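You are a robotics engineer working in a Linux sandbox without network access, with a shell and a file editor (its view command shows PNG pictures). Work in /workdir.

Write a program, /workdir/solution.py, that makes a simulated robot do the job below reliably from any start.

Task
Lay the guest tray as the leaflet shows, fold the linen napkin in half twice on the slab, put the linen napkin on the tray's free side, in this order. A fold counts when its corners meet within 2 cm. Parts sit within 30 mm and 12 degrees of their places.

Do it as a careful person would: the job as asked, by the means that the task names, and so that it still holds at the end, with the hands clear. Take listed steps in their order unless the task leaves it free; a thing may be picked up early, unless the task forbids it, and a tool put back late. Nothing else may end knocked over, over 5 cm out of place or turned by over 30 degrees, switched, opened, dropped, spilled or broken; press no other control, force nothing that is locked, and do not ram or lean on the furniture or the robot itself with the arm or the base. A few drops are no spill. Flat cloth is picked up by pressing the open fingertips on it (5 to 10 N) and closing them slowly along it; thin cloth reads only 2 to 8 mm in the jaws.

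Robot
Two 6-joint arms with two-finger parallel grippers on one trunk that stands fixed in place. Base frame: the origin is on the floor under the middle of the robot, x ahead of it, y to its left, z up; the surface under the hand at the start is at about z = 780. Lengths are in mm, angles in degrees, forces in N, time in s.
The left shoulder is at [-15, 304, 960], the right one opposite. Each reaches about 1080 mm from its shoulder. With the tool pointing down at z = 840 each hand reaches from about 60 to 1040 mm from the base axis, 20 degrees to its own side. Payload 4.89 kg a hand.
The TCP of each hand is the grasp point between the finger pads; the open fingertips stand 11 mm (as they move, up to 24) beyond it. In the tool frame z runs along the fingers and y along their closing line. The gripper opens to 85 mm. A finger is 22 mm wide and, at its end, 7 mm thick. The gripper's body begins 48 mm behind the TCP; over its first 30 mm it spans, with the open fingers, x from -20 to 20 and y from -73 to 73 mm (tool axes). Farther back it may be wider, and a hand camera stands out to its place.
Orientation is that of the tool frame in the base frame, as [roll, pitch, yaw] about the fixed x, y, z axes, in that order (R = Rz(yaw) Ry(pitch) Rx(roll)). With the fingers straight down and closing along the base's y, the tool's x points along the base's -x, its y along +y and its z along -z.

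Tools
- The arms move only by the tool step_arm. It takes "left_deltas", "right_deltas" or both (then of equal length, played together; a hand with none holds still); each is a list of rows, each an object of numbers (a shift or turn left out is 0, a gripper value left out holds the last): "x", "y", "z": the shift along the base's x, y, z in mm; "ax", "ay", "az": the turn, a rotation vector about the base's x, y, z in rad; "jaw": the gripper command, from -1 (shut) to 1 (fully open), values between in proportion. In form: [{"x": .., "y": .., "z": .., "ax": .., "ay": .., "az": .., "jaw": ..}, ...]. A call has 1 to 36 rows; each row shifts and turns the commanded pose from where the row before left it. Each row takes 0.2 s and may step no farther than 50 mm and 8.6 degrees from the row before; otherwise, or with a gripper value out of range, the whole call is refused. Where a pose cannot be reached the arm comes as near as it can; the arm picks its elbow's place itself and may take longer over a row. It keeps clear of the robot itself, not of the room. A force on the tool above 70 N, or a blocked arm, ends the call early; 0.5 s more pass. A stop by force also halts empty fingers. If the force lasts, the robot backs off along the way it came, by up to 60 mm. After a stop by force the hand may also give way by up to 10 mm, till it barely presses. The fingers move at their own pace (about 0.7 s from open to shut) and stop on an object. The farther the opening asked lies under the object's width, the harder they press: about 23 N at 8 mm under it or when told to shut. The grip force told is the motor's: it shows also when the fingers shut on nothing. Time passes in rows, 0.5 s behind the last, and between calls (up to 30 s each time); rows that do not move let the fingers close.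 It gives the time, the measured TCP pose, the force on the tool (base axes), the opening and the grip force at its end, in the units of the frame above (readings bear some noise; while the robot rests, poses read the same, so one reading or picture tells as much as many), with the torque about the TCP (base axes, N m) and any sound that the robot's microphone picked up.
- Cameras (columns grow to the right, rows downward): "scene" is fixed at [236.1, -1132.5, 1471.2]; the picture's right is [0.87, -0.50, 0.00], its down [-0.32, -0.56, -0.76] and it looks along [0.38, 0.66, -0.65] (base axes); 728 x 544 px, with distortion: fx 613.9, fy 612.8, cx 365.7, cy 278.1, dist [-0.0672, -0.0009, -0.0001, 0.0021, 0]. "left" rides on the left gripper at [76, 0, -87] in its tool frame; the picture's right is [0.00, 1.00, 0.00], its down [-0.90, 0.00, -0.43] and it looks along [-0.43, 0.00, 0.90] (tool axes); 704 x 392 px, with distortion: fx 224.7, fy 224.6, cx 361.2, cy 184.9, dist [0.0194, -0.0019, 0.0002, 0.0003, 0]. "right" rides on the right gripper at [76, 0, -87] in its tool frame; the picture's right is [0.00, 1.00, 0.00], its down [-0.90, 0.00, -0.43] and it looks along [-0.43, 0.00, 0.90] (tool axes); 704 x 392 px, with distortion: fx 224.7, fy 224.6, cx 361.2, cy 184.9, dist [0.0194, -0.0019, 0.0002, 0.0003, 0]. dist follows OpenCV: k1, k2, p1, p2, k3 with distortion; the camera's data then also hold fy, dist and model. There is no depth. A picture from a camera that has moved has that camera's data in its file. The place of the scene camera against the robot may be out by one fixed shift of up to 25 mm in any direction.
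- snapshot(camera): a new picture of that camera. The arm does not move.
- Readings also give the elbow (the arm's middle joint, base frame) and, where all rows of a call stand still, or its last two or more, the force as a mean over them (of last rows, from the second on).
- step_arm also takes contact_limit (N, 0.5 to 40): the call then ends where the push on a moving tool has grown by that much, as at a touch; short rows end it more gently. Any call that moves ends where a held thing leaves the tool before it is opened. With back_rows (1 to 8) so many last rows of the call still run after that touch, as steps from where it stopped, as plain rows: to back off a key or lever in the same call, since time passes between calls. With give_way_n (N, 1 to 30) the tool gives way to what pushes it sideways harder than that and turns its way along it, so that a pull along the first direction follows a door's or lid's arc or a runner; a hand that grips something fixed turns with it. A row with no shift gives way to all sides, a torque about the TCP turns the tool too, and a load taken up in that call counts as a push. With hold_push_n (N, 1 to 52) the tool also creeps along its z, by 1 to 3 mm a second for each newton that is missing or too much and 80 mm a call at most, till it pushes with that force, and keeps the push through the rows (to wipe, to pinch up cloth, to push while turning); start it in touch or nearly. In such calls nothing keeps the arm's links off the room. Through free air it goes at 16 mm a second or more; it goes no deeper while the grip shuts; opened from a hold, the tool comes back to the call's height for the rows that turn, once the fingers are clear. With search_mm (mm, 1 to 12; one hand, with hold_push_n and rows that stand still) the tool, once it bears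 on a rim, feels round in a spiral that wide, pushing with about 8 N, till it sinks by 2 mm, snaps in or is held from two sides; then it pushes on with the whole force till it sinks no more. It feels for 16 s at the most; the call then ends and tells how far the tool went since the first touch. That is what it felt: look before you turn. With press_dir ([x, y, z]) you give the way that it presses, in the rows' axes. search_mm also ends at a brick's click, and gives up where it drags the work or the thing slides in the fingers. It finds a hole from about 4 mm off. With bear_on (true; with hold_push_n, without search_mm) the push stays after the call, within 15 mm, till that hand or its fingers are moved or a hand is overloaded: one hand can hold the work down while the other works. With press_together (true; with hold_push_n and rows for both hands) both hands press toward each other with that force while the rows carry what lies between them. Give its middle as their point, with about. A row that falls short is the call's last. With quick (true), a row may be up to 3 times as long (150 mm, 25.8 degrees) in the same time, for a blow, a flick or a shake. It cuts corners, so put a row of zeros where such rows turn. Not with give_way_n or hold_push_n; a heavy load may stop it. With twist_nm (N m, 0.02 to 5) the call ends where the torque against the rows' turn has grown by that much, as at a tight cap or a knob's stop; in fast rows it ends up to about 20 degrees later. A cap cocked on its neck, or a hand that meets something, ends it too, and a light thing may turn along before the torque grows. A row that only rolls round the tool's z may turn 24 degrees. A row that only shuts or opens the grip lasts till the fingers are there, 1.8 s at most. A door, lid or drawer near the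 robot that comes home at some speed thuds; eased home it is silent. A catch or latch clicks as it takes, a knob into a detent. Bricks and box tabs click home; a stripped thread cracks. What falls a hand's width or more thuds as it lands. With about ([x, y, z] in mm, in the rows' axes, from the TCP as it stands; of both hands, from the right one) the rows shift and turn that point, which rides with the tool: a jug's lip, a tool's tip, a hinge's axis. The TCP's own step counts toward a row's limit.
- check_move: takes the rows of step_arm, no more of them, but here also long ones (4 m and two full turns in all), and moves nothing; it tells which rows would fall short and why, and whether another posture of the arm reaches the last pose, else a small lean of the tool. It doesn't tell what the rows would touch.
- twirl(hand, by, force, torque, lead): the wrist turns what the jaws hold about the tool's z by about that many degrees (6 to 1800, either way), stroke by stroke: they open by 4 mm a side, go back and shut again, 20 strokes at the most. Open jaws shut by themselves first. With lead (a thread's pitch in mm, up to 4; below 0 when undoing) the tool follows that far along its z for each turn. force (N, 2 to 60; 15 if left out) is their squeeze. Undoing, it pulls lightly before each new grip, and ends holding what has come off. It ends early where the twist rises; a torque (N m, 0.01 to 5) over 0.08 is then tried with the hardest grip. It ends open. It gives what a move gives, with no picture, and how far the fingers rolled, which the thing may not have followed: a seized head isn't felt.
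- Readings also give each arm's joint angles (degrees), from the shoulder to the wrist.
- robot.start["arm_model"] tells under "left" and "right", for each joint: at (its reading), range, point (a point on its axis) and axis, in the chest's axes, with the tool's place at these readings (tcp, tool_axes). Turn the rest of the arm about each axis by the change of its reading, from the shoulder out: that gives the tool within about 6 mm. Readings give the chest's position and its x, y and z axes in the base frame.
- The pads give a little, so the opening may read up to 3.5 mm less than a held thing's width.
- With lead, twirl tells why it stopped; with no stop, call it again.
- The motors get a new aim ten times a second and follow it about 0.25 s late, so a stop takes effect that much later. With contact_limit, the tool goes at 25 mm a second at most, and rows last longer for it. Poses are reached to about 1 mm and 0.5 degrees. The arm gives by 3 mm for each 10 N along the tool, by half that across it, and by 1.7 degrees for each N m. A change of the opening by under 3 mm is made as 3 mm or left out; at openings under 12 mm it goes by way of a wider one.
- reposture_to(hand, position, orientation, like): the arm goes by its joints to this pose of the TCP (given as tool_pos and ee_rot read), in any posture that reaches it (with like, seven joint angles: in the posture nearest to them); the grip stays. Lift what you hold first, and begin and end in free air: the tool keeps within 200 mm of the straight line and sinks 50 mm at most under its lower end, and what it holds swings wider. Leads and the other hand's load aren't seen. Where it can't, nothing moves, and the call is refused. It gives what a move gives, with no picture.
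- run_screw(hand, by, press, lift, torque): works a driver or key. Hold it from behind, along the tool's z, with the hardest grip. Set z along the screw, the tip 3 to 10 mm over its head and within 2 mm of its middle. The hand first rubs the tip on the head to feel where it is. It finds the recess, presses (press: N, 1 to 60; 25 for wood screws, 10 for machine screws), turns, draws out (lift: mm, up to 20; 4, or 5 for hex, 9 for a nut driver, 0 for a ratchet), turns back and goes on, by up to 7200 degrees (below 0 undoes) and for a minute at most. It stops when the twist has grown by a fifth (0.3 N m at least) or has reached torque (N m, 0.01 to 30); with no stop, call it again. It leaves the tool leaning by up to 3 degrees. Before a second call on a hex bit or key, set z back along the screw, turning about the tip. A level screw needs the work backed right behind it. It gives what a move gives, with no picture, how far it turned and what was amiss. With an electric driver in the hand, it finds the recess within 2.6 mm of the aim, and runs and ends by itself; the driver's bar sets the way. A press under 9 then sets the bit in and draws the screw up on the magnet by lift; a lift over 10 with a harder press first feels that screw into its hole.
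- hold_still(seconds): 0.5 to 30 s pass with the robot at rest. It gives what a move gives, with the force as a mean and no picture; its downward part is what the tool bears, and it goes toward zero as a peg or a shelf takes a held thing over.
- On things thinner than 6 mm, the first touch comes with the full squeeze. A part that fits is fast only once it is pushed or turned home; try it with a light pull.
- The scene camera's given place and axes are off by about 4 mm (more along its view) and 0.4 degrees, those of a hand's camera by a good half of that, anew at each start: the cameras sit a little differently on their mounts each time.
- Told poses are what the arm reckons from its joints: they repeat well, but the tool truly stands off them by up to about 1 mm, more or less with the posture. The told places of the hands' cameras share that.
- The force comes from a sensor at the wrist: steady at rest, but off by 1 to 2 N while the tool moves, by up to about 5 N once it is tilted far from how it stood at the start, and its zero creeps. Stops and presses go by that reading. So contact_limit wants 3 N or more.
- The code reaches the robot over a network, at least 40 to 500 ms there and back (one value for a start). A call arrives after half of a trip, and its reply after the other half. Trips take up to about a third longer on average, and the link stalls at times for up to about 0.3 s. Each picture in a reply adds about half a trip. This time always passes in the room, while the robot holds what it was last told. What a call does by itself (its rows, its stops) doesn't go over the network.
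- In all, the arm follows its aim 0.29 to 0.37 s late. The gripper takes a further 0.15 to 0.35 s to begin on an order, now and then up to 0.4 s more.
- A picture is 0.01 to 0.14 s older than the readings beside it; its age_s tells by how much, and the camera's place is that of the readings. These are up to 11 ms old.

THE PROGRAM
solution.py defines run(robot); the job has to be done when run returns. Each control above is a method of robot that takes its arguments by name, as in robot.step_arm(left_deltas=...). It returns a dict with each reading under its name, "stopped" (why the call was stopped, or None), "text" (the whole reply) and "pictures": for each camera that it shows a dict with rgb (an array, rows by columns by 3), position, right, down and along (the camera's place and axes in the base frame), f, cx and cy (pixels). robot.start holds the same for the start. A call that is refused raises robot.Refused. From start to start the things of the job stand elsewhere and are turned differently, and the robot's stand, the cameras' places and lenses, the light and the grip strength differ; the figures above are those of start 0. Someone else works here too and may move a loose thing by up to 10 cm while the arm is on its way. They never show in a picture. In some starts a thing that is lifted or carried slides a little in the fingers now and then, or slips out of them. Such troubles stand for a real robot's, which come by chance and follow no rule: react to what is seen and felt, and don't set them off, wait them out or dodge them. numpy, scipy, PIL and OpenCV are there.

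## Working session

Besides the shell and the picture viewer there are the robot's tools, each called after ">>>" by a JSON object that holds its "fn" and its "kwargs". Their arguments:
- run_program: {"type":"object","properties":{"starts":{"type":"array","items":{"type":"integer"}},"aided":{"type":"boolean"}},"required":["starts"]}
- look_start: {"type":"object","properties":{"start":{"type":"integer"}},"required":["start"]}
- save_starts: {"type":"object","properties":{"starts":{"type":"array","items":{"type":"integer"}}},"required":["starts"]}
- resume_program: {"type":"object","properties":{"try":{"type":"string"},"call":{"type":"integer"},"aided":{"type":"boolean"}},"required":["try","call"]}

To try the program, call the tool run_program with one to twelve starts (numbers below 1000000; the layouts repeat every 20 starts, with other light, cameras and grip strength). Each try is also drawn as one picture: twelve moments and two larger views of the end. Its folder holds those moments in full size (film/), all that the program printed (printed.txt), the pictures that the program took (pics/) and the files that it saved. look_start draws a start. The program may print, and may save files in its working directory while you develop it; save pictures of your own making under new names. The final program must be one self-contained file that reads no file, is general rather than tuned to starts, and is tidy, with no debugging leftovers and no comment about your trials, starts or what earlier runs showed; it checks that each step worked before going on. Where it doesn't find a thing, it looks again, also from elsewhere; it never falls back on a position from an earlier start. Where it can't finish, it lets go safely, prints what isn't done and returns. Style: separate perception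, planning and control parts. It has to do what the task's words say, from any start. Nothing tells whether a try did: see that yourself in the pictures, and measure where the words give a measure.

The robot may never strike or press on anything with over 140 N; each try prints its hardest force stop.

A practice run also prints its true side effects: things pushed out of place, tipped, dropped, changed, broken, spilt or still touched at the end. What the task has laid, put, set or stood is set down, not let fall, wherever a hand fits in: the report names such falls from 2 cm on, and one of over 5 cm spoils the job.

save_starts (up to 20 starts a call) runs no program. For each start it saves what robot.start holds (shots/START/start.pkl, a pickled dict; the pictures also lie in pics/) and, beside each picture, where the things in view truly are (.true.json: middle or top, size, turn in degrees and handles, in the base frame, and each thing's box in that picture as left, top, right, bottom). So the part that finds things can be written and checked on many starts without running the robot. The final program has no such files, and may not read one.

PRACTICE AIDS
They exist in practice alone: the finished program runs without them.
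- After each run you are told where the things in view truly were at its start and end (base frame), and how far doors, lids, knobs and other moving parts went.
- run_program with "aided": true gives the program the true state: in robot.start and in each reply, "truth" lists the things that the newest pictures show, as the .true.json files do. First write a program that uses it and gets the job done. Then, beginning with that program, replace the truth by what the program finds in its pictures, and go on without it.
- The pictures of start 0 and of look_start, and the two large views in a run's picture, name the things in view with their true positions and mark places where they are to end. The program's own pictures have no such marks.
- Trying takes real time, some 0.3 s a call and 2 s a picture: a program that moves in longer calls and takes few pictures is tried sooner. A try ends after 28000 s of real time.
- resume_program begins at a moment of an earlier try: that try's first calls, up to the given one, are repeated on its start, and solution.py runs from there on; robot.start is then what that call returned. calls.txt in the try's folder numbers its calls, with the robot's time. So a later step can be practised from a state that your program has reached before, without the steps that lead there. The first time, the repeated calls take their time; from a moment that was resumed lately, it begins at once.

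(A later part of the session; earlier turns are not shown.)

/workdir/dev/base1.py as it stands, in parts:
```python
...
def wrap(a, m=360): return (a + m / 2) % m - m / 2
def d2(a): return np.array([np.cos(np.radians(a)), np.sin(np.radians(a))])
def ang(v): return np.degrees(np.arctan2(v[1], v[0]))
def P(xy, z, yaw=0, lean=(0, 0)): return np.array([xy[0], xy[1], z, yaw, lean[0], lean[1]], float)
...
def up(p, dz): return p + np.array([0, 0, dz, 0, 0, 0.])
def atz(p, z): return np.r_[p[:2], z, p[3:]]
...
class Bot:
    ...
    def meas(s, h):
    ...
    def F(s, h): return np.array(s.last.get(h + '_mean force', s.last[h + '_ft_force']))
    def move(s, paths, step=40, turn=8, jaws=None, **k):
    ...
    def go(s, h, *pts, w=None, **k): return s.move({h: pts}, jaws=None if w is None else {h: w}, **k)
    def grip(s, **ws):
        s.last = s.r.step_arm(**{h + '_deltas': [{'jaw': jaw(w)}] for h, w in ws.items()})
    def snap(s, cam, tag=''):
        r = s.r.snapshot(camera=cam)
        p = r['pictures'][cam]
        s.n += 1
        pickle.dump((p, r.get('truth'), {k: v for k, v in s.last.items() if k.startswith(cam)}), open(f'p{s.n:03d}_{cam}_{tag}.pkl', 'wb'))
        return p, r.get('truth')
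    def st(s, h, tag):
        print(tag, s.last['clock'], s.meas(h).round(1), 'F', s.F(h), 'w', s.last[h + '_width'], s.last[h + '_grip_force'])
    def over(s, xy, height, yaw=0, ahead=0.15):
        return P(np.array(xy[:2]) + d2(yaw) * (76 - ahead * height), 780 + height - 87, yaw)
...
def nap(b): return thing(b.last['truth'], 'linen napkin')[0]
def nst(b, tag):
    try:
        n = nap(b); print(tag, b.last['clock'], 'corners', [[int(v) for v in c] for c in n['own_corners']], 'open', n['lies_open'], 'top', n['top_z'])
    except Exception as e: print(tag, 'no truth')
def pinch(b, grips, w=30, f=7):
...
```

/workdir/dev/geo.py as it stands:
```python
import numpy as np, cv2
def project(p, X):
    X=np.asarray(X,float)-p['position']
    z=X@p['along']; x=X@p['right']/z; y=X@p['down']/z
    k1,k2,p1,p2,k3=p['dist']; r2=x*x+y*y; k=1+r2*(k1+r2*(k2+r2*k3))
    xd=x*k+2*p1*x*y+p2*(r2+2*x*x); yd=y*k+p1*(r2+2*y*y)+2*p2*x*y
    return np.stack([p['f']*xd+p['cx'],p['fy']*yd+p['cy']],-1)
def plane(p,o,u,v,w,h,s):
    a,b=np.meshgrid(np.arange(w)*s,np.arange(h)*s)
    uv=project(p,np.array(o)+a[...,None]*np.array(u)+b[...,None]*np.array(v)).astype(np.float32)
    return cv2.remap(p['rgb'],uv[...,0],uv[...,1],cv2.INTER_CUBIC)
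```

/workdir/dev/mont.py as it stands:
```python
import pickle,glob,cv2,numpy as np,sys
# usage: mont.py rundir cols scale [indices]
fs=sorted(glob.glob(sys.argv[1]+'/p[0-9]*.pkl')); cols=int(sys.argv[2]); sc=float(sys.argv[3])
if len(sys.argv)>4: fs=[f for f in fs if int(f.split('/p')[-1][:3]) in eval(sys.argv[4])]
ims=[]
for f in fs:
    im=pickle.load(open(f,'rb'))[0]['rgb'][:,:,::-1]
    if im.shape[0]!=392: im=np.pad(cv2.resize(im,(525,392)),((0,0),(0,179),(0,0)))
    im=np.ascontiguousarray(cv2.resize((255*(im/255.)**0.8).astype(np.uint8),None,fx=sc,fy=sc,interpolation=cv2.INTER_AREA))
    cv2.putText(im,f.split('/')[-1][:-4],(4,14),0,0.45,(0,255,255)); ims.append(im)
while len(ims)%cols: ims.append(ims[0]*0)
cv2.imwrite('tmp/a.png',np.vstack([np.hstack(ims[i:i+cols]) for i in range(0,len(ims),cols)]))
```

>>> {"fn": "resume_program", "kwargs": {"try": "runs/006_start3", "call": 67, "aided": true}}

```text
start 3: the program ran to its end; ended at 162 s after 17 calls; force stops 0; side effects: none; picture: runs/007_start3/film.png
truly, at the start (base frame, mm): guest tray middle [500.0, -210.0, 792.0], turned -90.0 degrees; teacup middle [754.0, -524.0, 811.0], turned -20.0 degrees; teacup middle [637.0, 139.0, 811.0], turned -175.0 degrees; creamer middle [724.0, -338.0, 813.0], turned -72.0 degrees; tea saucer middle [464.0, 150.0, 791.0], turned -92.0 degrees; wrapped tea cake middle [693.0, -261.0, 791.0], turned -104.0 degrees; wrapped rice cake middle [705.0, -176.0, 791.0], turned -112.0 degrees; linen napkin middle [424.0, -621.0, 797.0], its own corners [[438.0, -617.0, 781.0], [397.0, -699.0, 781.0], [471.0, -711.0, 781.0], [480.0, -490.0, 781.0]], 34% lying open; slab top [820.0, -100.0, 780.0], turned -90.0 degrees; tray's free side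 top [452.0, -125.0, 782.0], turned -90.0 degrees; leaflet middle [881.0, -160.0, 913.0], turned -88.0 degrees; tower post middle [580.0, -840.0, 894.0], turned -90.0 degrees
truly, at the end (base frame, mm): guest tray middle [500.0, -210.0, 792.0], turned -90.0 degrees; teacup middle [581.0, -229.0, 814.0], turned 91.0 degrees; teacup middle [581.0, -101.0, 814.0], turned 90.0 degrees; creamer middle [593.0, -341.0, 816.0], turned -91.0 degrees; tea saucer middle [447.0, -299.0, 794.0], turned -93.0 degrees; wrapped tea cake middle [447.0, -299.0, 800.0], turned -90.0 degrees; wrapped rice cake middle [446.0, -298.0, 822.0], turned -90.0 degrees; linen napkin middle [424.0, -620.0, 796.0], its own corners [[438.0, -617.0, 781.0], [397.0, -699.0, 781.0], [471.0, -711.0, 781.0], [475.0, -480.0, 781.0]], 36% lying open; slab top [820.0, -100.0, 780.0], turned -90.0 degrees; tray's free side top [452.0, -125.0, 782.0], turned -90.0 degrees; large cup middle [639.0, 608.0, 814.0], turned 58.0 degrees
start 129.8 corners [[438, -617, 781], [397, -699, 781], [471, -711, 781], [480, -490, 781]] open 0.34 top 837.0
pinched 138.8 [ 472.2 -510.2  805.    66.9    0.2    0.1] F [-0.33  0.28  6.33] w 0.0 23.4
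: [[1.0, 0.0, 0.0001], [0.0, 1.0, -0.0001], [-0.0001, 0.0001, 1.0]]
pinched 138.8 corners [[438, -617, 781], [397, -699, 781], [471, -711, 781], [479, -491, 781]] open 0.35 top 837.0
up 140.9 [ 472.  -510.   898.1   66.9    0.3    0.1] F [ 0.6 -0.4 -0.2] w 0.0 23.4
up 140.9 corners [[438, -617, 781], [397, -699, 781], [471, -711, 781], [475, -480, 781]] open 0.36 top 837.0
up 144.3 [ 471.8 -510.3 1257.3   66.9    0.2    0.1] F [ 0.6  0.1 -0.3] w 0.0 23.7
up 144.3 corners [[438, -617, 781], [397, -699, 781], [471, -711, 781], [475, -480, 781]] open 0.36 top 837.0
SHORT right [-16.6 -67.1  -3.    6.6   0.1   0.1] ['right hand out of reach, approached as far as the arm can: row 16 (row 16: joint 3 at its end (1 is at the shoulder); short by 30.0 mm and 3.0 degrees)', "left joints allow a turn about the tool's z of: [40.0, -310.0]", "right joints allow a turn about the tool's z of: [150.0, -200.0]"]
SHORT left [-11.8  -0.7  -3.4   5.1   0.    3.4] ['right hand out of reach, approached as far as the arm can: row 16 (row 16: joint 3 at its end (1 is at the shoulder); short by 30.0 mm and 3.0 degrees)', "left joints allow a turn about the tool's z of: [40.0, -310.0]", "right joints allow a turn about the tool's z of: [150.0, -200.0]"]
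over 149.3 corners [[438, -617, 781], [397, -699, 781], [471, -711, 781], [475, -480, 781]] open 0.36 top 837.0
over 149.3 corners [[438, -617, 781], [397, -699, 781], [471, -711, 781], [475, -480, 781]] open 0.36 top 837.0
SHORT right [206.7 -84.8 424.6   6.6   0.3   0.2] ['right hand out of reach, approached as far as the arm can: row 1 (row 1: joint 3 at its end (1 is at the shoulder); short by 20.0 mm and 1.0 degrees)', "right joints allow a turn about the tool's z of: [150.0, -200.0]"]
laid 155.4 corners [[438, -617, 781], [397, -699, 781], [471, -711, 781], [475, -480, 781]] open 0.36 top 837.0
laid 161.2 corners [[438, -617, 781], [397, -699, 781], [471, -711, 781], [475, -480, 781]] open 0.36 top 837.0
```

```bash
cd /workdir; python3 dev/mont.py runs/007_start3 2 0.9 "(1,2,3,4)"
```

```text
(no output)
```

View /workdir/tmp/a.png

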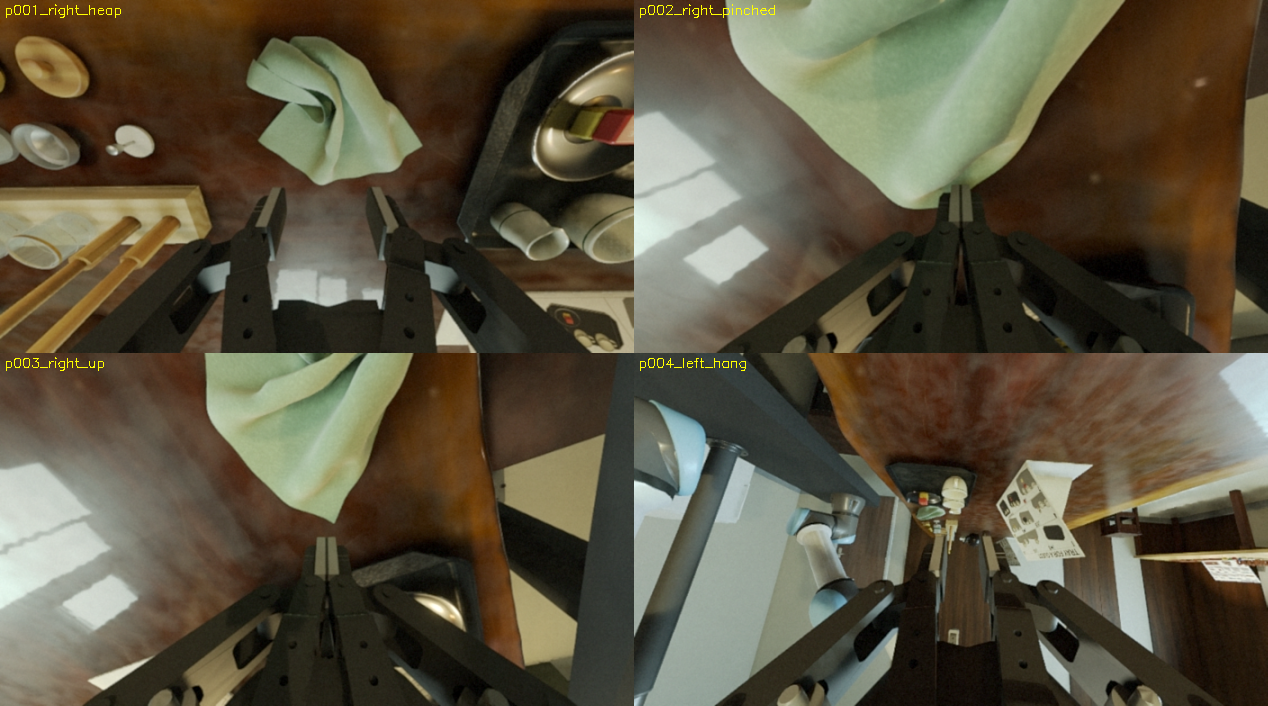

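```bash
cd /workdir; cat > dev/c1.py <<'EOF'
def run(robot):
    b = Bot(robot)
    b.go('right', P((480, -500), 1000))
    for inset, w, rel, f in ((10, 40, 90, 7), (20, 40, 90, 7), (30, 40, 90, 7), (30, 30, 0, 7), (35, 50, 0, 7), (45, 60, 0, 7)):
        b.last['truth'] = b.snap('right', 'pre')[1] if inset == 10 else b.last['truth']
        n = nap(b)
        c = np.array(n['own_corners'][3][:2]); d = np.array(n['centre'][:2]) - c; d /= np.linalg.norm(d)
        g = P(c + d * inset, 0, wrap(ang(d) + rel, 180))
        print('---', inset, w, rel, f)
        pinch(b, {'right': g}, w, f)
        p0 = b.cmd['right']
        b.go('right', up(p0, 40), step=15); b.snap('right', f'up_{inset}_{w}_{rel}'); nst(b, 'up'); print('w', b.last['right_width'])
        b.go('right', up(p0, 3), step=15); b.grip(right=w); b.go('right', up(p0, 60), step=15); nst(b, 'let')
EOF
cat dev/base1.py dev/c1.py > solution.py
```

```text
(no output)
```

>>> {"fn": "resume_program", "kwargs": {"try": "runs/006_start3", "call": 67, "aided": true}}

```text
start 3: the program ran to its end; ended at 209 s after 44 calls; force stops 0; side effects: none; picture: runs/008_start3/film.png
truly, at the start (base frame, mm): guest tray middle [500.0, -210.0, 792.0], turned -90.0 degrees; teacup middle [754.0, -524.0, 811.0], turned -20.0 degrees; teacup middle [637.0, 139.0, 811.0], turned -175.0 degrees; creamer middle [724.0, -338.0, 813.0], turned -72.0 degrees; tea saucer middle [464.0, 150.0, 791.0], turned -92.0 degrees; wrapped tea cake middle [693.0, -261.0, 791.0], turned -104.0 degrees; wrapped rice cake middle [705.0, -176.0, 791.0], turned -112.0 degrees; linen napkin middle [424.0, -621.0, 797.0], its own corners [[438.0, -617.0, 781.0], [397.0, -699.0, 781.0], [471.0, -711.0, 781.0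], [480.0, -490.0, 781.0]], 34% lying open; slab top [820.0, -100.0, 780.0], turned -90.0 degrees; tray's free side top [452.0, -125.0, 782.0], turned -90.0 degrees; leaflet middle [881.0, -160.0, 913.0], turned -88.0 degrees; tower post middle [580.0, -840.0, 894.0], turned -90.0 degrees
truly, at the end (base frame, mm): guest tray middle [500.0, -210.0, 792.0], turned -90.0 degrees; teacup middle [581.0, -229.0, 814.0], turned 91.0 degrees; teacup middle [581.0, -101.0, 814.0], turned 90.0 degrees; creamer middle [593.0, -341.0, 816.0], turned -91.0 degrees; tea saucer middle [447.0, -299.0, 794.0], turned -93.0 degrees; wrapped tea cake middle [447.0, -299.0, 800.0], turned -90.0 degrees; wrapped rice cake middle [446.0, -298.0, 822.0], turned -90.0 degrees; linen napkin middle [433.0, -593.0, 794.0], its own corners [[442.0, -617.0, 781.0], [381.0, -691.0, 781.0], [538.0, -660.0, 781.0], [478.0, -472.0, 789.0]], 38% lying open; slab top [820.0, -100.0, 780.0], turned -90.0 degrees; tray's free side top [452.0, -125.0, 782.0], turned -90.0 degrees; tower post middle [580.0, -840.0, 894.0], turned -90.0 degrees; filter stone middle [470.0, -870.0, 799.0], turned -90.0 degrees; large cup middle [639.0, 608.0, 814.0], turned 58.0 degrees; tower post middle [580.0, -895.0, 894.0], turned -90.0 degrees; tank lid middle [385.0, -915.0, 796.0], turned -90.0 degrees
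--- 10 40 90 7
pinched 136.5 [ 476.5 -499.5  805.2  -23.3   -0.    -0.3] F [-0.59 -0.21  6.85] w 1.7 28.8
up 138.0 corners [[438, -617, 781], [397, -699, 781], [470, -712, 781], [480, -501, 817]] open 0.36 top 837.0
w 1.7
let 142.9 corners [[438, -617, 781], [397, -699, 781], [470, -712, 781], [483, -490, 781]] open 0.37 top 837.0
--- 20 40 90 7
pinched 149.5 [ 474.9 -508.2  805.   -24.3    0.2    0. ] F [-0.23 -0.74  7.13] w 2.3 28.3
up 150.9 corners [[439, -616, 781], [393, -697, 781], [473, -711, 781], [473, -507, 819]] open 0.35 top 835.0
w 2.3
let 155.9 corners [[439, -616, 781], [393, -697, 781], [473, -711, 781], [480, -493, 781]] open 0.38 top 835.0
--- 30 40 90 7
pinched 162.7 [ 468.4 -520.2  805.3  -23.8    0.2    0.5] F [-0.36  0.48  7.36] w 2.3 28.8
up 164.2 corners [[441, -615, 781], [385, -693, 781], [493, -701, 781], [475, -501, 806]] open 0.36 top 833.0
w 2.3
let 168.9 corners [[441, -615, 780], [386, -694, 781], [493, -701, 781], [479, -483, 781]] open 0.38 top 833.0
--- 30 30 0 7
pinched 176.6 [ 467.5 -511.2  805.6   68.6    0.1   -0.2] F [-0.61  0.74  6.6 ] w 0.0 22.7
up 178.0 corners [[441, -615, 781], [386, -694, 781], [517, -683, 781], [470, -463, 781]] open 0.39 top 831.0
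w 0.0
let 182.9 corners [[441, -615, 781], [386, -694, 781], [517, -684, 781], [470, -463, 781]] open 0.39 top 831.0
--- 35 50 0 7
pinched 189.3 [ 460.3 -496.4  805.5   74.2   -0.2   -0.2] F [-1.12  0.54  7.64] w 2.0 28.4
up 190.8 corners [[441, -616, 781], [385, -693, 781], [529, -672, 781], [466, -465, 815]] open 0.38 top 837.0
w 2.0
let 195.7 corners [[442, -616, 781], [384, -693, 781], [525, -677, 781], [480, -471, 780]] open 0.4 top 830.0
--- 45 60 0 7
pinched 202.3 [ 464.8 -513.2  806.    70.7   -0.1   -0.1] F [-1.2   0.3   8.28] w 2.0 28.7
up 203.8 corners [[442, -617, 781], [380, -691, 781], [539, -659, 781], [486, -474, 829]] open 0.33 top 849.0
w 2.0
let 208.9 corners [[442, -617, 781], [381, -691, 781], [538, -660, 781], [478, -472, 789]] open 0.38 top 829.0
```

```bash
cd /workdir; python3 dev/mont.py runs/008_start3 3 0.65 "range(2,8)"
```

```text
(no output)
```

View /workdir/tmp/a.png

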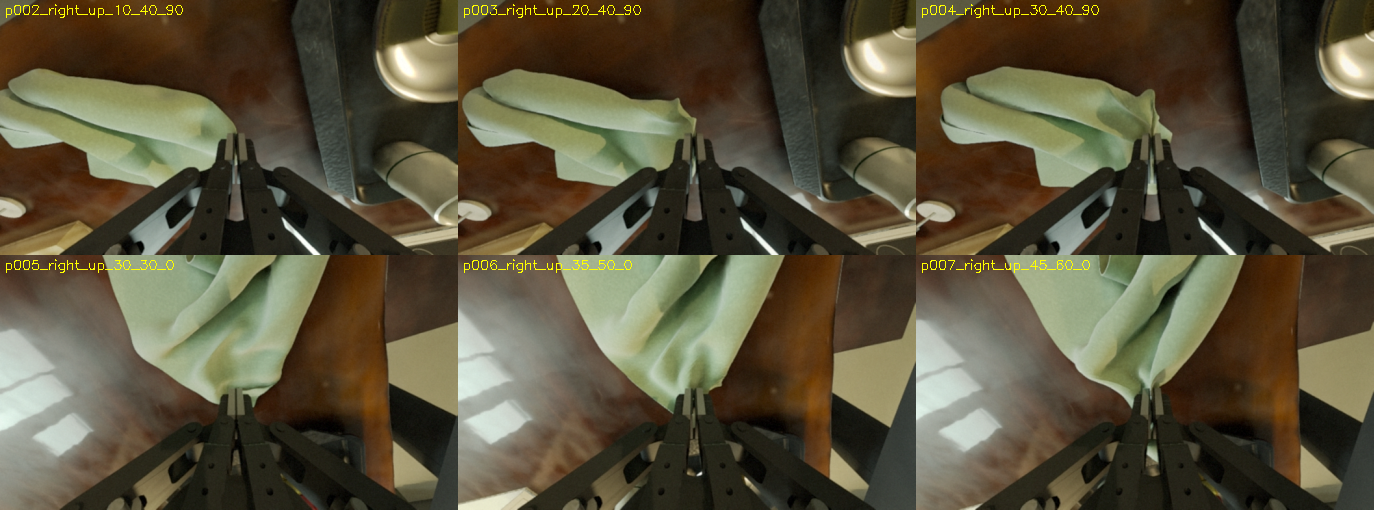

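```bash
cd /workdir; which gcc cc g++ clang tcc rustc go; python3 -c "import numba"
cat > dev/c1.py <<'EOF'
def run(robot):
    b = Bot(robot)
    b.go('right', P((480, -500), 1000)); b.last['truth'] = b.snap('right', 'pre')[1]
    n = nap(b)
    c = np.array(n['own_corners'][3][:2]); d = np.array(n['centre'][:2]) - c; d /= np.linalg.norm(d)
    pinch(b, {'right': P(c + d * 15, 0, wrap(ang(d) + 90, 180))}, 40)
    b.go('right', atz(b.cmd['right'], 900), P((450, -560), 1280, 0, (30, 0)), step=30); b.st('right', 'up'); nst(b, 'up')
    b.move({'right': [P((640, 170), 1280, 0, (35, 35))], 'left': [P((600, 450), 1050, -90, (0, -55))]})
    nst(b, 'over'); b.snap('left', 'hang'); nst(b, 'over'); b.snap('right', 'hang')
    b.go('left', P((400, 600), 1050))
    b.go('right', P((740, 170), 1150, 0, (35, 35)), P((400, 170), 830, 0), step=25)
    nst(b, 'laid'); b.grip(right=40); b.go('right', P((400, 170), 950, 0), b.over((560, 170), 400)); b.snap('right', 'laid'); nst(b, 'laid')
    b.snap('scene')
EOF
cat dev/base1.py dev/c1.py > solution.py
```

```text
which: no gcc in (/usr/local/sbin:/usr/local/bin:/usr/sbin:/usr/bin:/sbin:/bin)
which: no cc in (/usr/local/sbin:/usr/local/bin:/usr/sbin:/usr/bin:/sbin:/bin)
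which: no g++ in (/usr/local/sbin:/usr/local/bin:/usr/sbin:/usr/bin:/sbin:/bin)
which: no clang in (/usr/local/sbin:/usr/local/bin:/usr/sbin:/usr/bin:/sbin:/bin)
which: no tcc in (/usr/local/sbin:/usr/local/bin:/usr/sbin:/usr/bin:/sbin:/bin)
which: no rustc in (/usr/local/sbin:/usr/local/bin:/usr/sbin:/usr/bin:/sbin:/bin)
which: no go in (/usr/local/sbin:/usr/local/bin:/usr/sbin:/usr/bin:/sbin:/bin)
Traceback (most recent call last):
  File "<string>", line 1, in <module>
    import numba
ModuleNotFoundError: No module named 'numba'
```

>>> {"fn": "resume_program", "kwargs": {"try": "runs/006_start3", "call": 67, "aided": true}}

```text
start 3: the program ran to its end; ended at 161 s after 14 calls; force stops 0; side effects: none; picture: runs/009_start3/film.png
truly, at the start (base frame, mm): guest tray middle [500.0, -210.0, 792.0], turned -90.0 degrees; teacup middle [754.0, -524.0, 811.0], turned -20.0 degrees; teacup middle [637.0, 139.0, 811.0], turned -175.0 degrees; creamer middle [724.0, -338.0, 813.0], turned -72.0 degrees; tea saucer middle [464.0, 150.0, 791.0], turned -92.0 degrees; wrapped tea cake middle [693.0, -261.0, 791.0], turned -104.0 degrees; wrapped rice cake middle [705.0, -176.0, 791.0], turned -112.0 degrees; linen napkin middle [424.0, -621.0, 797.0], its own corners [[438.0, -617.0, 781.0], [397.0, -699.0, 781.0], [471.0, -711.0, 781.0], [480.0, -490.0, 781.0]], 34% lying open; slab top [820.0, -100.0, 780.0], turned -90.0 degrees; tray's free side top [452.0, -125.0, 782.0], turned -90.0 degrees; leaflet middle [881.0, -160.0, 913.0], turned -88.0 degrees; tower post middle [580.0, -840.0, 894.0], turned -90.0 degrees
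truly, at the end (base frame, mm): guest tray middle [500.0, -210.0, 792.0], turned -90.0 degrees; teacup middle [581.0, -229.0, 814.0], turned 91.0 degrees; teacup middle [581.0, -101.0, 814.0], turned 90.0 degrees; creamer middle [593.0, -341.0, 816.0], turned -91.0 degrees; tea saucer middle [447.0, -299.0, 794.0], turned -93.0 degrees; wrapped tea cake middle [447.0, -299.0, 800.0], turned -90.0 degrees; wrapped rice cake middle [446.0, -298.0, 822.0], turned -90.0 degrees; linen napkin middle [547.0, 177.0, 793.0], its own corners [[539.0, 227.0, 781.0], [671.0, 269.0, 781.0], [533.0, 170.0, 805.0], [384.0, 159.0, 794.0]], 44% lying open; slab top [820.0, -100.0, 780.0], turned -90.0 degrees; tray's free side top [452.0, -125.0, 782.0], turned -90.0 degrees; large cup middle [639.0, 608.0, 814.0], turned 58.0 degrees
pinched 136.9 [ 474.8 -504.3  805.   -23.5    0.1   -0.4] F [-0.23 -0.73  6.42] w 2.0 28.8
up 141.2 [ 449.5 -559.2 1277.     0.2   29.9    0.5] F [ 1.1  0.6 -0.8] w 2.0 28.8
up 141.2 corners [[435, -597, 1011], [434, -525, 920], [494, -577, 1048], [459, -559, 1257]] open 0.14 top 1278.0
over 146.1 corners [[596, 126, 1026], [659, 250, 929], [660, 168, 1055], [651, 183, 1262]] open 0.16 top 1282.0
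over 146.1 corners [[596, 126, 1026], [659, 250, 929], [660, 168, 1055], [651, 183, 1262]] open 0.16 top 1282.0
laid 156.2 corners [[539, 227, 781], [671, 269, 781], [532, 170, 805], [399, 170, 805]] open 0.39 top 818.0
laid 160.5 corners [[539, 227, 781], [671, 269, 781], [533, 170, 805], [384, 159, 794]] open 0.44 top 815.0
```

```bash
cd /workdir; python3 dev/mont.py runs/009_start3 2 0.9 "range(2,6)"
```

```text
(no output)
```

View /workdir/tmp/a.png

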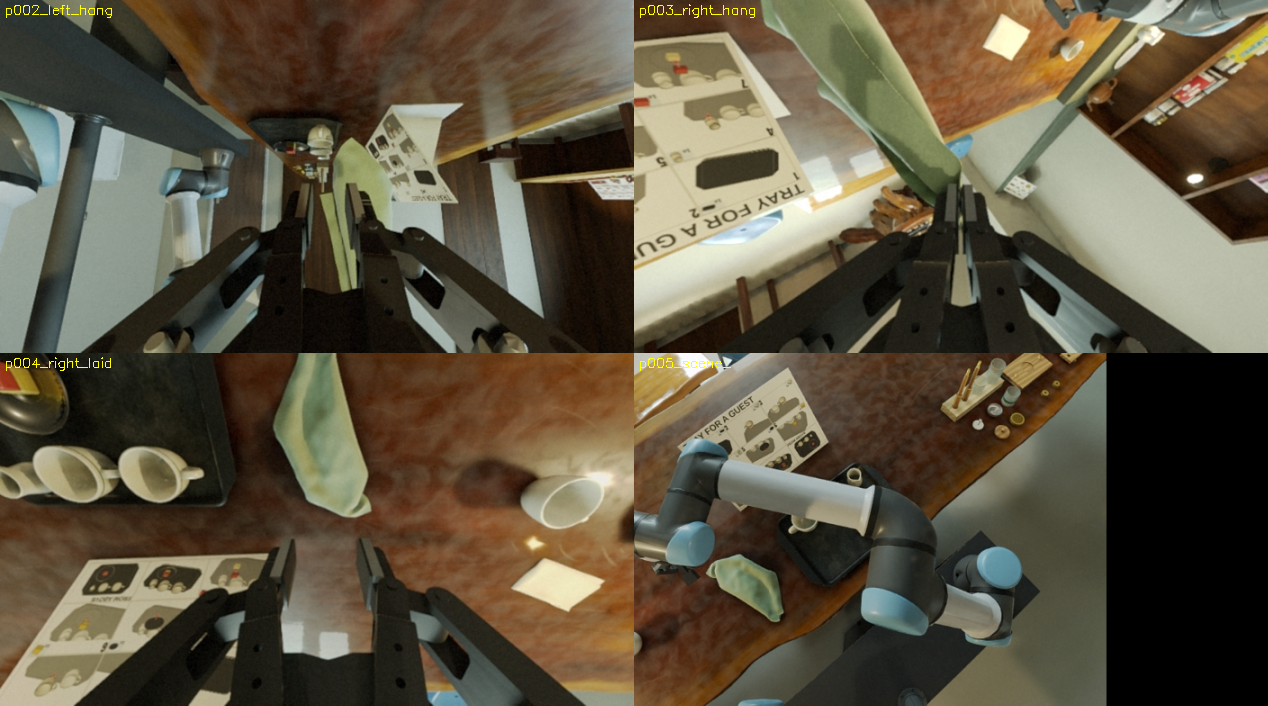

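```bash
cd /workdir
tail -4 runs/009_start3/calls.txt
cat >> dev/base1.py <<'EOF'
HS = ('left', 'right')
def pair(mid, z, span, rel, turn=0, lean=(0, 0)):
    return {h: P(np.array(mid[:2]) + s * span / 2 * d2(90 + turn), z, rel[h] + turn, lean) for h, s in (('left', 1), ('right', -1))}
def both(b, *poses, **k): return b.move({h: [p[h] for p in poses] for h in HS}, **k)
def spread(b, pts, dirs, centre, w=40, inset=15, shake=False):
    g = {h: np.array(pts[h][:2], float) + d2(dirs[h]) * inset for h in HS}
    turn = wrap(ang(g['left'] - g['right']) - 90); span = np.linalg.norm(g['left'] - g['right']); mid = (g['left'] + g['right']) / 2
    rel = {h: wrap(dirs[h] + 90 - turn / 2, 180) - turn / 2 for h in HS}
    side = np.sign((d2(dirs['left']) + d2(dirs['right'])) @ d2(turn))
    print('spread turn', turn, 'span', span, rel, 'side', side)
    pinch(b, pair(mid, 0, span, rel, turn), w)
    span = min(span, 200)
    top = np.array(centre) + [side * 110, 0]
    both(b, pair(mid, 900, span, rel, turn), *[pair(mid + (top - mid) * t, 900 + 180 * min(1, 2 * t), span, rel, turn * (1 - t)) for t in np.linspace(.2, 1, 5)], step=30)
    nst(b, 'lifted'); f0 = {h: b.F(h) for h in HS}
    both(b, pair(top, 1080, 360, rel), step=1.5, contact_limit=3.5)
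    span = b.meas('left')[1] - b.meas('right')[1]
    print('stretched', span, [(b.F(h) - f0[h]).round(1) for h in HS], [b.last[h + '_width'] for h in HS]); nst(b, 'str')
    span -= 8
    both(b, pair(top, 1080, span, rel), pair(top, 1045, span, rel), pair(top - [side * 235, 0], 815, span, rel), pair(top - [side * 255, 0], 808, span, rel), step=25)
    nst(b, 'laid')
    b.grip(left=w, right=w)
    b.move({h: [atz(b.cmd[h], 900)] for h in HS}); nst(b, 'free')
def view(b, centre, tag='view'):
    b.move({'right': [atz(b.cmd['right'], 950), P((380, -250), 1000)], 'left': [atz(b.cmd['left'], 950), b.over(centre, 400)]}, jaws={'left': 85})
    p, T = b.snap('left', tag); b.last['truth'] = T; nst(b, tag)
EOF
cat > dev/c1.py <<'EOF'
def run(robot):
    b = Bot(robot)
    C = (530, 210)
    view(b, C)
    n = nap(b); c = np.array(n['own_corners'])
    spread(b, {'left': c[1], 'right': c[3]}, {'left': -140, 'right': 5}, C)
    view(b, C)
    b.snap('scene')
EOF
cat dev/base1.py dev/c1.py > solution.py
```

```text
78 157.8 s step_arm
79 160.5 s step_arm
80 160.6 s snapshot
81 160.9 s snapshot
```

>>> {"fn": "resume_program", "kwargs": {"try": "runs/009_start3", "call": 79, "aided": true}}

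```text
start 3: the program ran to its end; ended at 205 s after 14 calls; force stops 0; side effects: none; picture: runs/010_start3/film.png
truly, at the start (base frame, mm): guest tray middle [500.0, -210.0, 792.0], turned -90.0 degrees; teacup middle [754.0, -524.0, 811.0], turned -20.0 degrees; teacup middle [637.0, 139.0, 811.0], turned -175.0 degrees; creamer middle [724.0, -338.0, 813.0], turned -72.0 degrees; tea saucer middle [464.0, 150.0, 791.0], turned -92.0 degrees; wrapped tea cake middle [693.0, -261.0, 791.0], turned -104.0 degrees; wrapped rice cake middle [705.0, -176.0, 791.0], turned -112.0 degrees; linen napkin middle [424.0, -621.0, 797.0], its own corners [[438.0, -617.0, 781.0], [397.0, -699.0, 781.0], [471.0, -711.0, 781.0], [480.0, -490.0, 781.0]], 34% lying open; slab top [820.0, -100.0, 780.0], turned -90.0 degrees; tray's free side top [452.0, -125.0, 782.0], turned -90.0 degrees; leaflet middle [881.0, -160.0, 913.0], turned -88.0 degrees; tower post middle [580.0, -840.0, 894.0], turned -90.0 degrees
truly, at the end (base frame, mm): guest tray middle [500.0, -210.0, 792.0], turned -90.0 degrees; teacup middle [581.0, -229.0, 814.0], turned 91.0 degrees; teacup middle [581.0, -101.0, 814.0], turned 90.0 degrees; creamer middle [593.0, -341.0, 816.0], turned -91.0 degrees; tea saucer middle [447.0, -299.0, 794.0], turned -93.0 degrees; wrapped tea cake middle [447.0, -299.0, 800.0], turned -90.0 degrees; wrapped rice cake middle [446.0, -298.0, 822.0], turned -90.0 degrees; linen napkin middle [421.0, 214.0, 786.0], its own corners [[475.0, 212.0, 798.0], [383.0, 374.0, 794.0], [556.0, 217.0, 782.0], [370.0, 44.0, 792.0]], 50% lying open; slab top [820.0, -100.0, 780.0], turned -90.0 degrees; tray's free side top [452.0, -125.0, 782.0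], turned -90.0 degrees
view 165.4 corners [[539, 227, 781], [671, 269, 781], [533, 170, 805], [384, 159, 794]] open 0.44 top 815.0
spread turn -69.18636651601565 span 278.75782742565787 {'left': np.float64(19.186366516015653), 'right': np.float64(-15.813633483984347)} side 1.0
pinched 175.4 [659.9 259.2 805.3 -49.8   0.3  -0.1] F [-1.39 -0.71  6.58] w 2.0 28.9
pinched 179.9 [400.8 160.8 805.3 -85.    0.5   0.3] F [ 1.15 -0.07  6.06] w 2.3 28.7
lifted 183.9 corners [[621, 203, 869], [646, 313, 1066], [674, 210, 871], [634, 110, 1065]] open 0.3 top 1071.0
stretched 325.7 [array([-0.5, -5.1,  0.5]), array([0.6, 5. , 1.4])] [2.0, 2.3]
str 194.5 corners [[608, 204, 909], [646, 375, 1066], [676, 222, 929], [635, 48, 1065]] open 0.32 top 1072.0
laid 198.9 corners [[470, 206, 798], [390, 372, 798], [551, 211, 783], [381, 52, 796]] open 0.46 top 803.0
free 201.9 corners [[475, 212, 798], [383, 374, 794], [556, 217, 782], [370, 44, 792]] open 0.5 top 805.0
view 204.8 corners [[475, 212, 798], [383, 374, 794], [556, 217, 782], [370, 44, 792]] open 0.5 top 805.0
```

View /workdir/runs/010_start3/film.png

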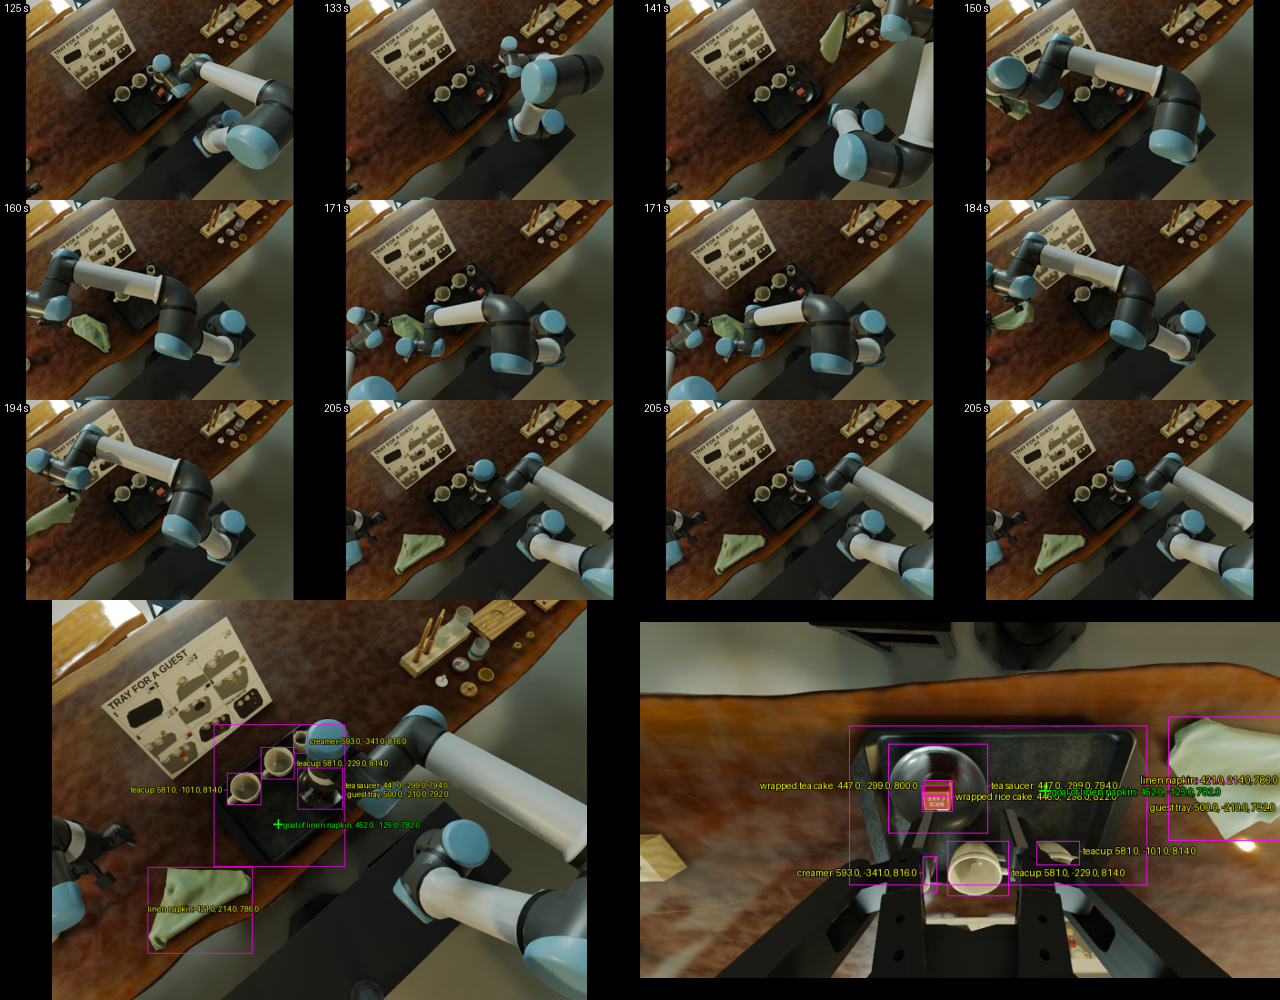

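```bash
cd /workdir; cat > dev/ortho.py <<'EOF'
import pickle,glob,cv2,numpy as np,sys
sys.path.insert(0,'dev')
from geo import *
# usage: ortho.py cols px_mm files... : top views round the napkin (x up, y left), truth corners marked
cols=int(sys.argv[1]); s=float(sys.argv[2]); ims=[]
for f in sys.argv[3:]:
    p,T=pickle.load(open(f,'rb'))[:2]
    n=[t for t in (T or []) if t['name']=='linen napkin']
    if n: c=np.array(n[0]['centre'][:2])
    else:
        d=p['along']-0.25*p['down']; c=(p['position']+d*(782-p['position'][2])/d[2])[:2]
    H=200; N=int(2*H/s)
    im=np.ascontiguousarray(plane(p,[c[0]+H,c[1]+H,782],[0,-1,0],[-1,0,0],N,N,s)[:,:,::-1])
    if n:
        for i,k in enumerate(n[0]['own_corners']):
            q=(int((c[1]+H-k[1])/s),int((c[0]+H-k[0])/s)); cv2.circle(im,q,3,(0,0,255),1); cv2.putText(im,f'{i}:{int(k[2]-780)}',(q[0]+4,q[1]),0,0.35,(255,0,255))
    cv2.putText(im,f.split('_start')[-1][:-4],(3,12),0,0.4,(0,255,255)); ims.append(im)
while len(ims)%cols: ims.append(ims[0]*0)
cv2.imwrite('tmp/a.png',np.vstack([np.hstack(ims[i:i+cols]) for i in range(0,len(ims),cols)]))
EOF
python3 dev/ortho.py 2 0.7 runs/010_start3/p00[12]*.pkl
```

```text
(no output)
```

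View /workdir/tmp/a.png

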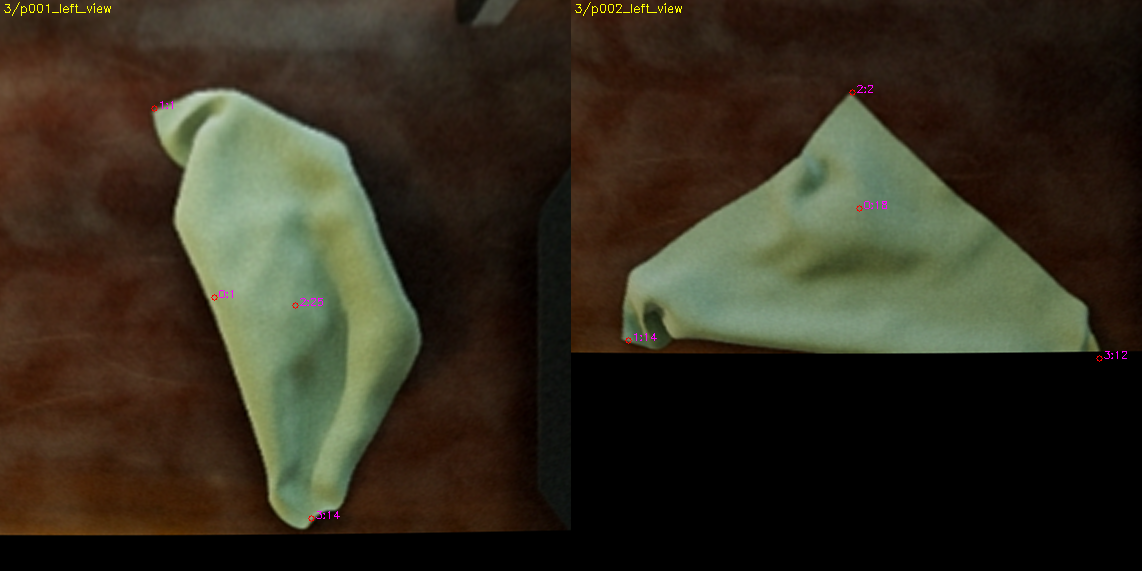

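```bash
cd /workdir; tail -2 runs/010_start3/calls.txt; tail -3 runs/010_start3/calls.txt | head -1
sed -i 's/b.over(centre, 400)\]}/b.over(centre, 420, 0, 0.2)]}/' dev/base1.py
cat >> dev/base1.py <<'EOF'
def arc(p0, p1, lean=30, n=10, rise=0.85):
    d = p1[:2] - p0[:2]; r = np.linalg.norm(d) / 2; u = d / (2 * r); out = []
    for t in np.linspace(0, np.pi, n + 1)[1:]:
        s = (1 - np.cos(t)) / 2
        p = p0 + (p1 - p0) * s
        p[2] += rise * r * np.sin(t); p[4:] = -u * lean * s
        p[:2] += u * 24 * np.sin(np.radians(lean * s)); p[2] -= 24 * (1 - np.cos(np.radians(lean * s)))
        out.append(p)
    return out
def corners(b): return np.array(nap(b)['own_corners'])[:, :2]
EOF
cat > dev/c1.py <<'EOF'
def run(robot):
    b = Bot(robot)
    C = (550, 210)
    view(b, (450, 210))
    c = corners(b)
    spread(b, {'left': c[2], 'right': c[3]}, {'left': 180, 'right': 70}, C)
    view(b, C)
    c = corners(b)
    near = sorted(c, key=lambda p: p[0])[:2]; far = sorted(c, key=lambda p: p[0])[2:]
    near = sorted(near, key=lambda p: -p[1]); far = sorted(far, key=lambda p: -p[1])
    u = np.mean(near, 0) - np.mean(far, 0); u /= np.linalg.norm(u); v = np.array([u[1], -u[0]]) 
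    if v[1] < 0: v = -v
    g = {}; e = {}
    for h, i, s in (('left', 0, -1), ('right', 1, 1)):
        g[h] = P(far[i] + u * 12 + v * s * 14, 0, ang(-u) + 90 * s)
        e[h] = P(near[i] - u * 12 + v * s * 14, 813, ang(-u) + 90 * s)
    pinch(b, g, 40)
    b.move({h: arc(b.cmd[h], e[h]) for h in HS}, step=20); nst(b, 'arc')
    b.grip(left=30, right=30); nst(b, 'open')
    b.move({h: [b.cmd[h] + np.r_[u * 15, 25, 0, 0, 0], atz(e[h], 900)] for h in HS}, step=15)
    view(b, C, 'fold1')
    c = corners(b)
    L = c[np.argsort(-c[:, 1])[:2]].mean(0) - u * 60; R = c[np.argsort(c[:, 1])[:2]].mean(0) - u * 60
    b.go('left', P((400, 550), 1050))
    pinch(b, {'right': P(L - v * 12, 0, ang(-u))}, 40)
    e = P(R + v * 12, 818, ang(-u))
    b.go('right', *arc(b.cmd['right'], e), step=20); nst(b, 'arc')
    b.grip(right=30); nst(b, 'open')
    b.go('right', b.cmd['right'] + np.r_[-v * 15, 25, 0, 0, 0], atz(e, 900), step=15)
    view(b, (470, 150), 'fold2')
    c = corners(b)
    b.go('left', P((400, 550), 1050))
    pinch(b, {'right': P(c.mean(0) - u * 58 + v * 14, 0, ang(-u))}, 50)
    b.go('right', b.cmd['right'] + np.r_[v * 40, 60, 0, 0, 0], b.cmd['right'] + np.r_[v * 70, 160, 0, 0, 0], step=20); nst(b, 'hang'); b.snap('scene', 'hang')
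    b.go('right', P((450, -75), 960), P((450, -75), 930), P((450, -130), 860), P((450, -175), 815), step=20); nst(b, 'down')
    b.grip(right=40)
    b.go('right', atz(b.cmd['right'], 900), b.over((460, -130), 250)); b.snap('right', 'end'); nst(b, 'end')
EOF
cat dev/base1.py dev/c1.py > solution.py
```

```text
92 205.0 s snapshot
93 205.2 s snapshot
91 204.8 s step_arm
```

```bash
cd /workdir; sed -i 's/, 813, ang/, 817, ang/; s/, 818, ang/, 823, ang/' dev/c1.py; cat dev/base1.py dev/c1.py > solution.py
```

```text
(no output)
```

>>> {"fn": "resume_program", "kwargs": {"try": "runs/010_start3", "call": 91, "aided": true}}

```text
start 3: the program ran to its end; ended at 343 s after 37 calls; force stops 0; side effects: none; picture: runs/011_start3/film.png
truly, at the start (base frame, mm): guest tray middle [500.0, -210.0, 792.0], turned -90.0 degrees; teacup middle [754.0, -524.0, 811.0], turned -20.0 degrees; teacup middle [637.0, 139.0, 811.0], turned -175.0 degrees; creamer middle [724.0, -338.0, 813.0], turned -72.0 degrees; tea saucer middle [464.0, 150.0, 791.0], turned -92.0 degrees; wrapped tea cake middle [693.0, -261.0, 791.0], turned -104.0 degrees; wrapped rice cake middle [705.0, -176.0, 791.0], turned -112.0 degrees; linen napkin middle [424.0, -621.0, 797.0], its own corners [[438.0, -617.0, 781.0], [397.0, -699.0, 781.0], [471.0, -711.0, 781.0], [480.0, -490.0, 781.0]], 34% lying open; slab top [820.0, -100.0, 780.0], turned -90.0 degrees; tray's free side top [452.0, -125.0, 782.0], turned -90.0 degrees; leaflet middle [881.0, -160.0, 913.0], turned -88.0 degrees; tower post middle [580.0, -840.0, 894.0], turned -90.0 degrees
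truly, at the end (base frame, mm): guest tray middle [500.0, -210.0, 792.0], turned -90.0 degrees; teacup middle [581.0, -229.0, 814.0], turned 91.0 degrees; teacup middle [581.0, -101.0, 814.0], turned 90.0 degrees; creamer middle [593.0, -341.0, 816.0], turned -91.0 degrees; tea saucer middle [447.0, -299.0, 794.0], turned -93.0 degrees; wrapped tea cake middle [447.0, -299.0, 800.0], turned -90.0 degrees; wrapped rice cake middle [446.0, -298.0, 822.0], turned -90.0 degrees; linen napkin middle [438.0, -138.0, 794.0], its own corners [[437.0, -197.0, 784.0], [394.0, -203.0, 799.0], [418.0, -203.0, 794.0], [391.0, -174.0, 783.0]], 21% lying open; slab top [820.0, -100.0, 780.0], turned -90.0 degrees; tray's free side top [452.0, -125.0, 782.0], turned -90.0 degrees; large cup middle [639.0, 608.0, 814.0], turned 58.0 degrees; leaflet middle [881.0, -160.0, 913.0], turned -88.0 degrees
view 207.4 corners [[475, 212, 798], [383, 374, 794], [556, 217, 782], [370, 44, 792]] open 0.5 top 805.0
spread turn -46.22857296142314 span 229.70292110214982 {'left': np.float64(-43.77142703857683), 'right': np.float64(26.22857296142317)} side -1.0
pinched 217.3 [540.1 217.2 805.  -89.8  -0.5   0.1] F [-1.76 -0.13  6.76] w 1.7 28.9
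pinched 226.5 [376.5  60.  805.1 -19.6  -0.1   0.1] F [1.82 2.69 6.78] w 3.6 4.3
lifted 230.5 corners [[441, 57, 840], [415, 306, 806], [438, 313, 1064], [441, 110, 1064]] open 0.2 top 1066.0
stretched 231.40000000000003 [array([-0.4, -2.9,  0.5]), array([ 0. ,  2.4, -0.2])] [1.7, 2.0]
str 233.8 corners [[416, 56, 836], [420, 304, 809], [438, 328, 1064], [441, 95, 1065]] open 0.15 top 1067.0
laid 238.2 corners [[458, 67, 781], [461, 321, 802], [693, 325, 794], [698, 98, 796]] open 0.91 top 802.0
free 241.3 corners [[458, 67, 781], [461, 321, 802], [705, 328, 797], [710, 80, 792]] open 0.93 top 802.0
view 244.9 corners [[458, 67, 781], [461, 321, 802], [705, 328, 797], [710, 80, 792]] open 0.93 top 802.0
pinched 259.4 [694.3 314.4 805.7 -87.5   0.2   0.5] F [-1.37 -0.16  6.87] w 7.3 8.0
pinched 268.2 [697.8  94.  806.9  92.2   0.5   0. ] F [-0.17  0.49  6.86] w 5.9 10.5
arc 273.0 corners [[480, 60, 781], [467, 324, 782], [471, 326, 791], [471, 76, 790]] open 0.4 top 803.0
open 275.5 corners [[478, 61, 781], [467, 325, 781], [478, 327, 790], [476, 77, 792]] open 0.42 top 806.0
fold1 281.4 corners [[478, 61, 781], [467, 325, 781], [478, 327, 790], [476, 77, 792]] open 0.42 top 806.0
pinched 298.7 [533.3 316.4 805.8   2.3   0.2   0. ] F [-0.28 -0.18  7.2 ] w 5.3 3.0
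arc 303.5 corners [[480, 74, 781], [485, 81, 815], [495, 50, 788], [465, 94, 787]] open 0.22 top 815.0
open 305.1 corners [[480, 74, 781], [479, 61, 798], [495, 50, 789], [465, 94, 788]] open 0.23 top 814.0
fold2 312.1 corners [[480, 74, 781], [477, 58, 794], [496, 50, 787], [465, 94, 788]] open 0.24 top 805.0
pinched 330.6 [536.6  85.3 806.2   2.1  -0.1   0.1] F [0.43 0.66 7.28] w 5.3 5.5
hang 333.4 corners [[523, 71, 869], [489, 118, 955], [517, 108, 946], [480, 124, 919]] open 0.12 top 970.0
down 339.3 corners [[439, -204, 784], [405, -209, 804], [424, -210, 795], [394, -182, 783]] open 0.19 top 820.0
end 342.8 corners [[437, -197, 784], [394, -203, 799], [418, -203, 794], [391, -174, 783]] open 0.21 top 814.0
```

```bash
cd /workdir; python3 dev/ortho.py 2 0.75 runs/011_start3/p00[2346]*.pkl
```

```text
(no output)
```

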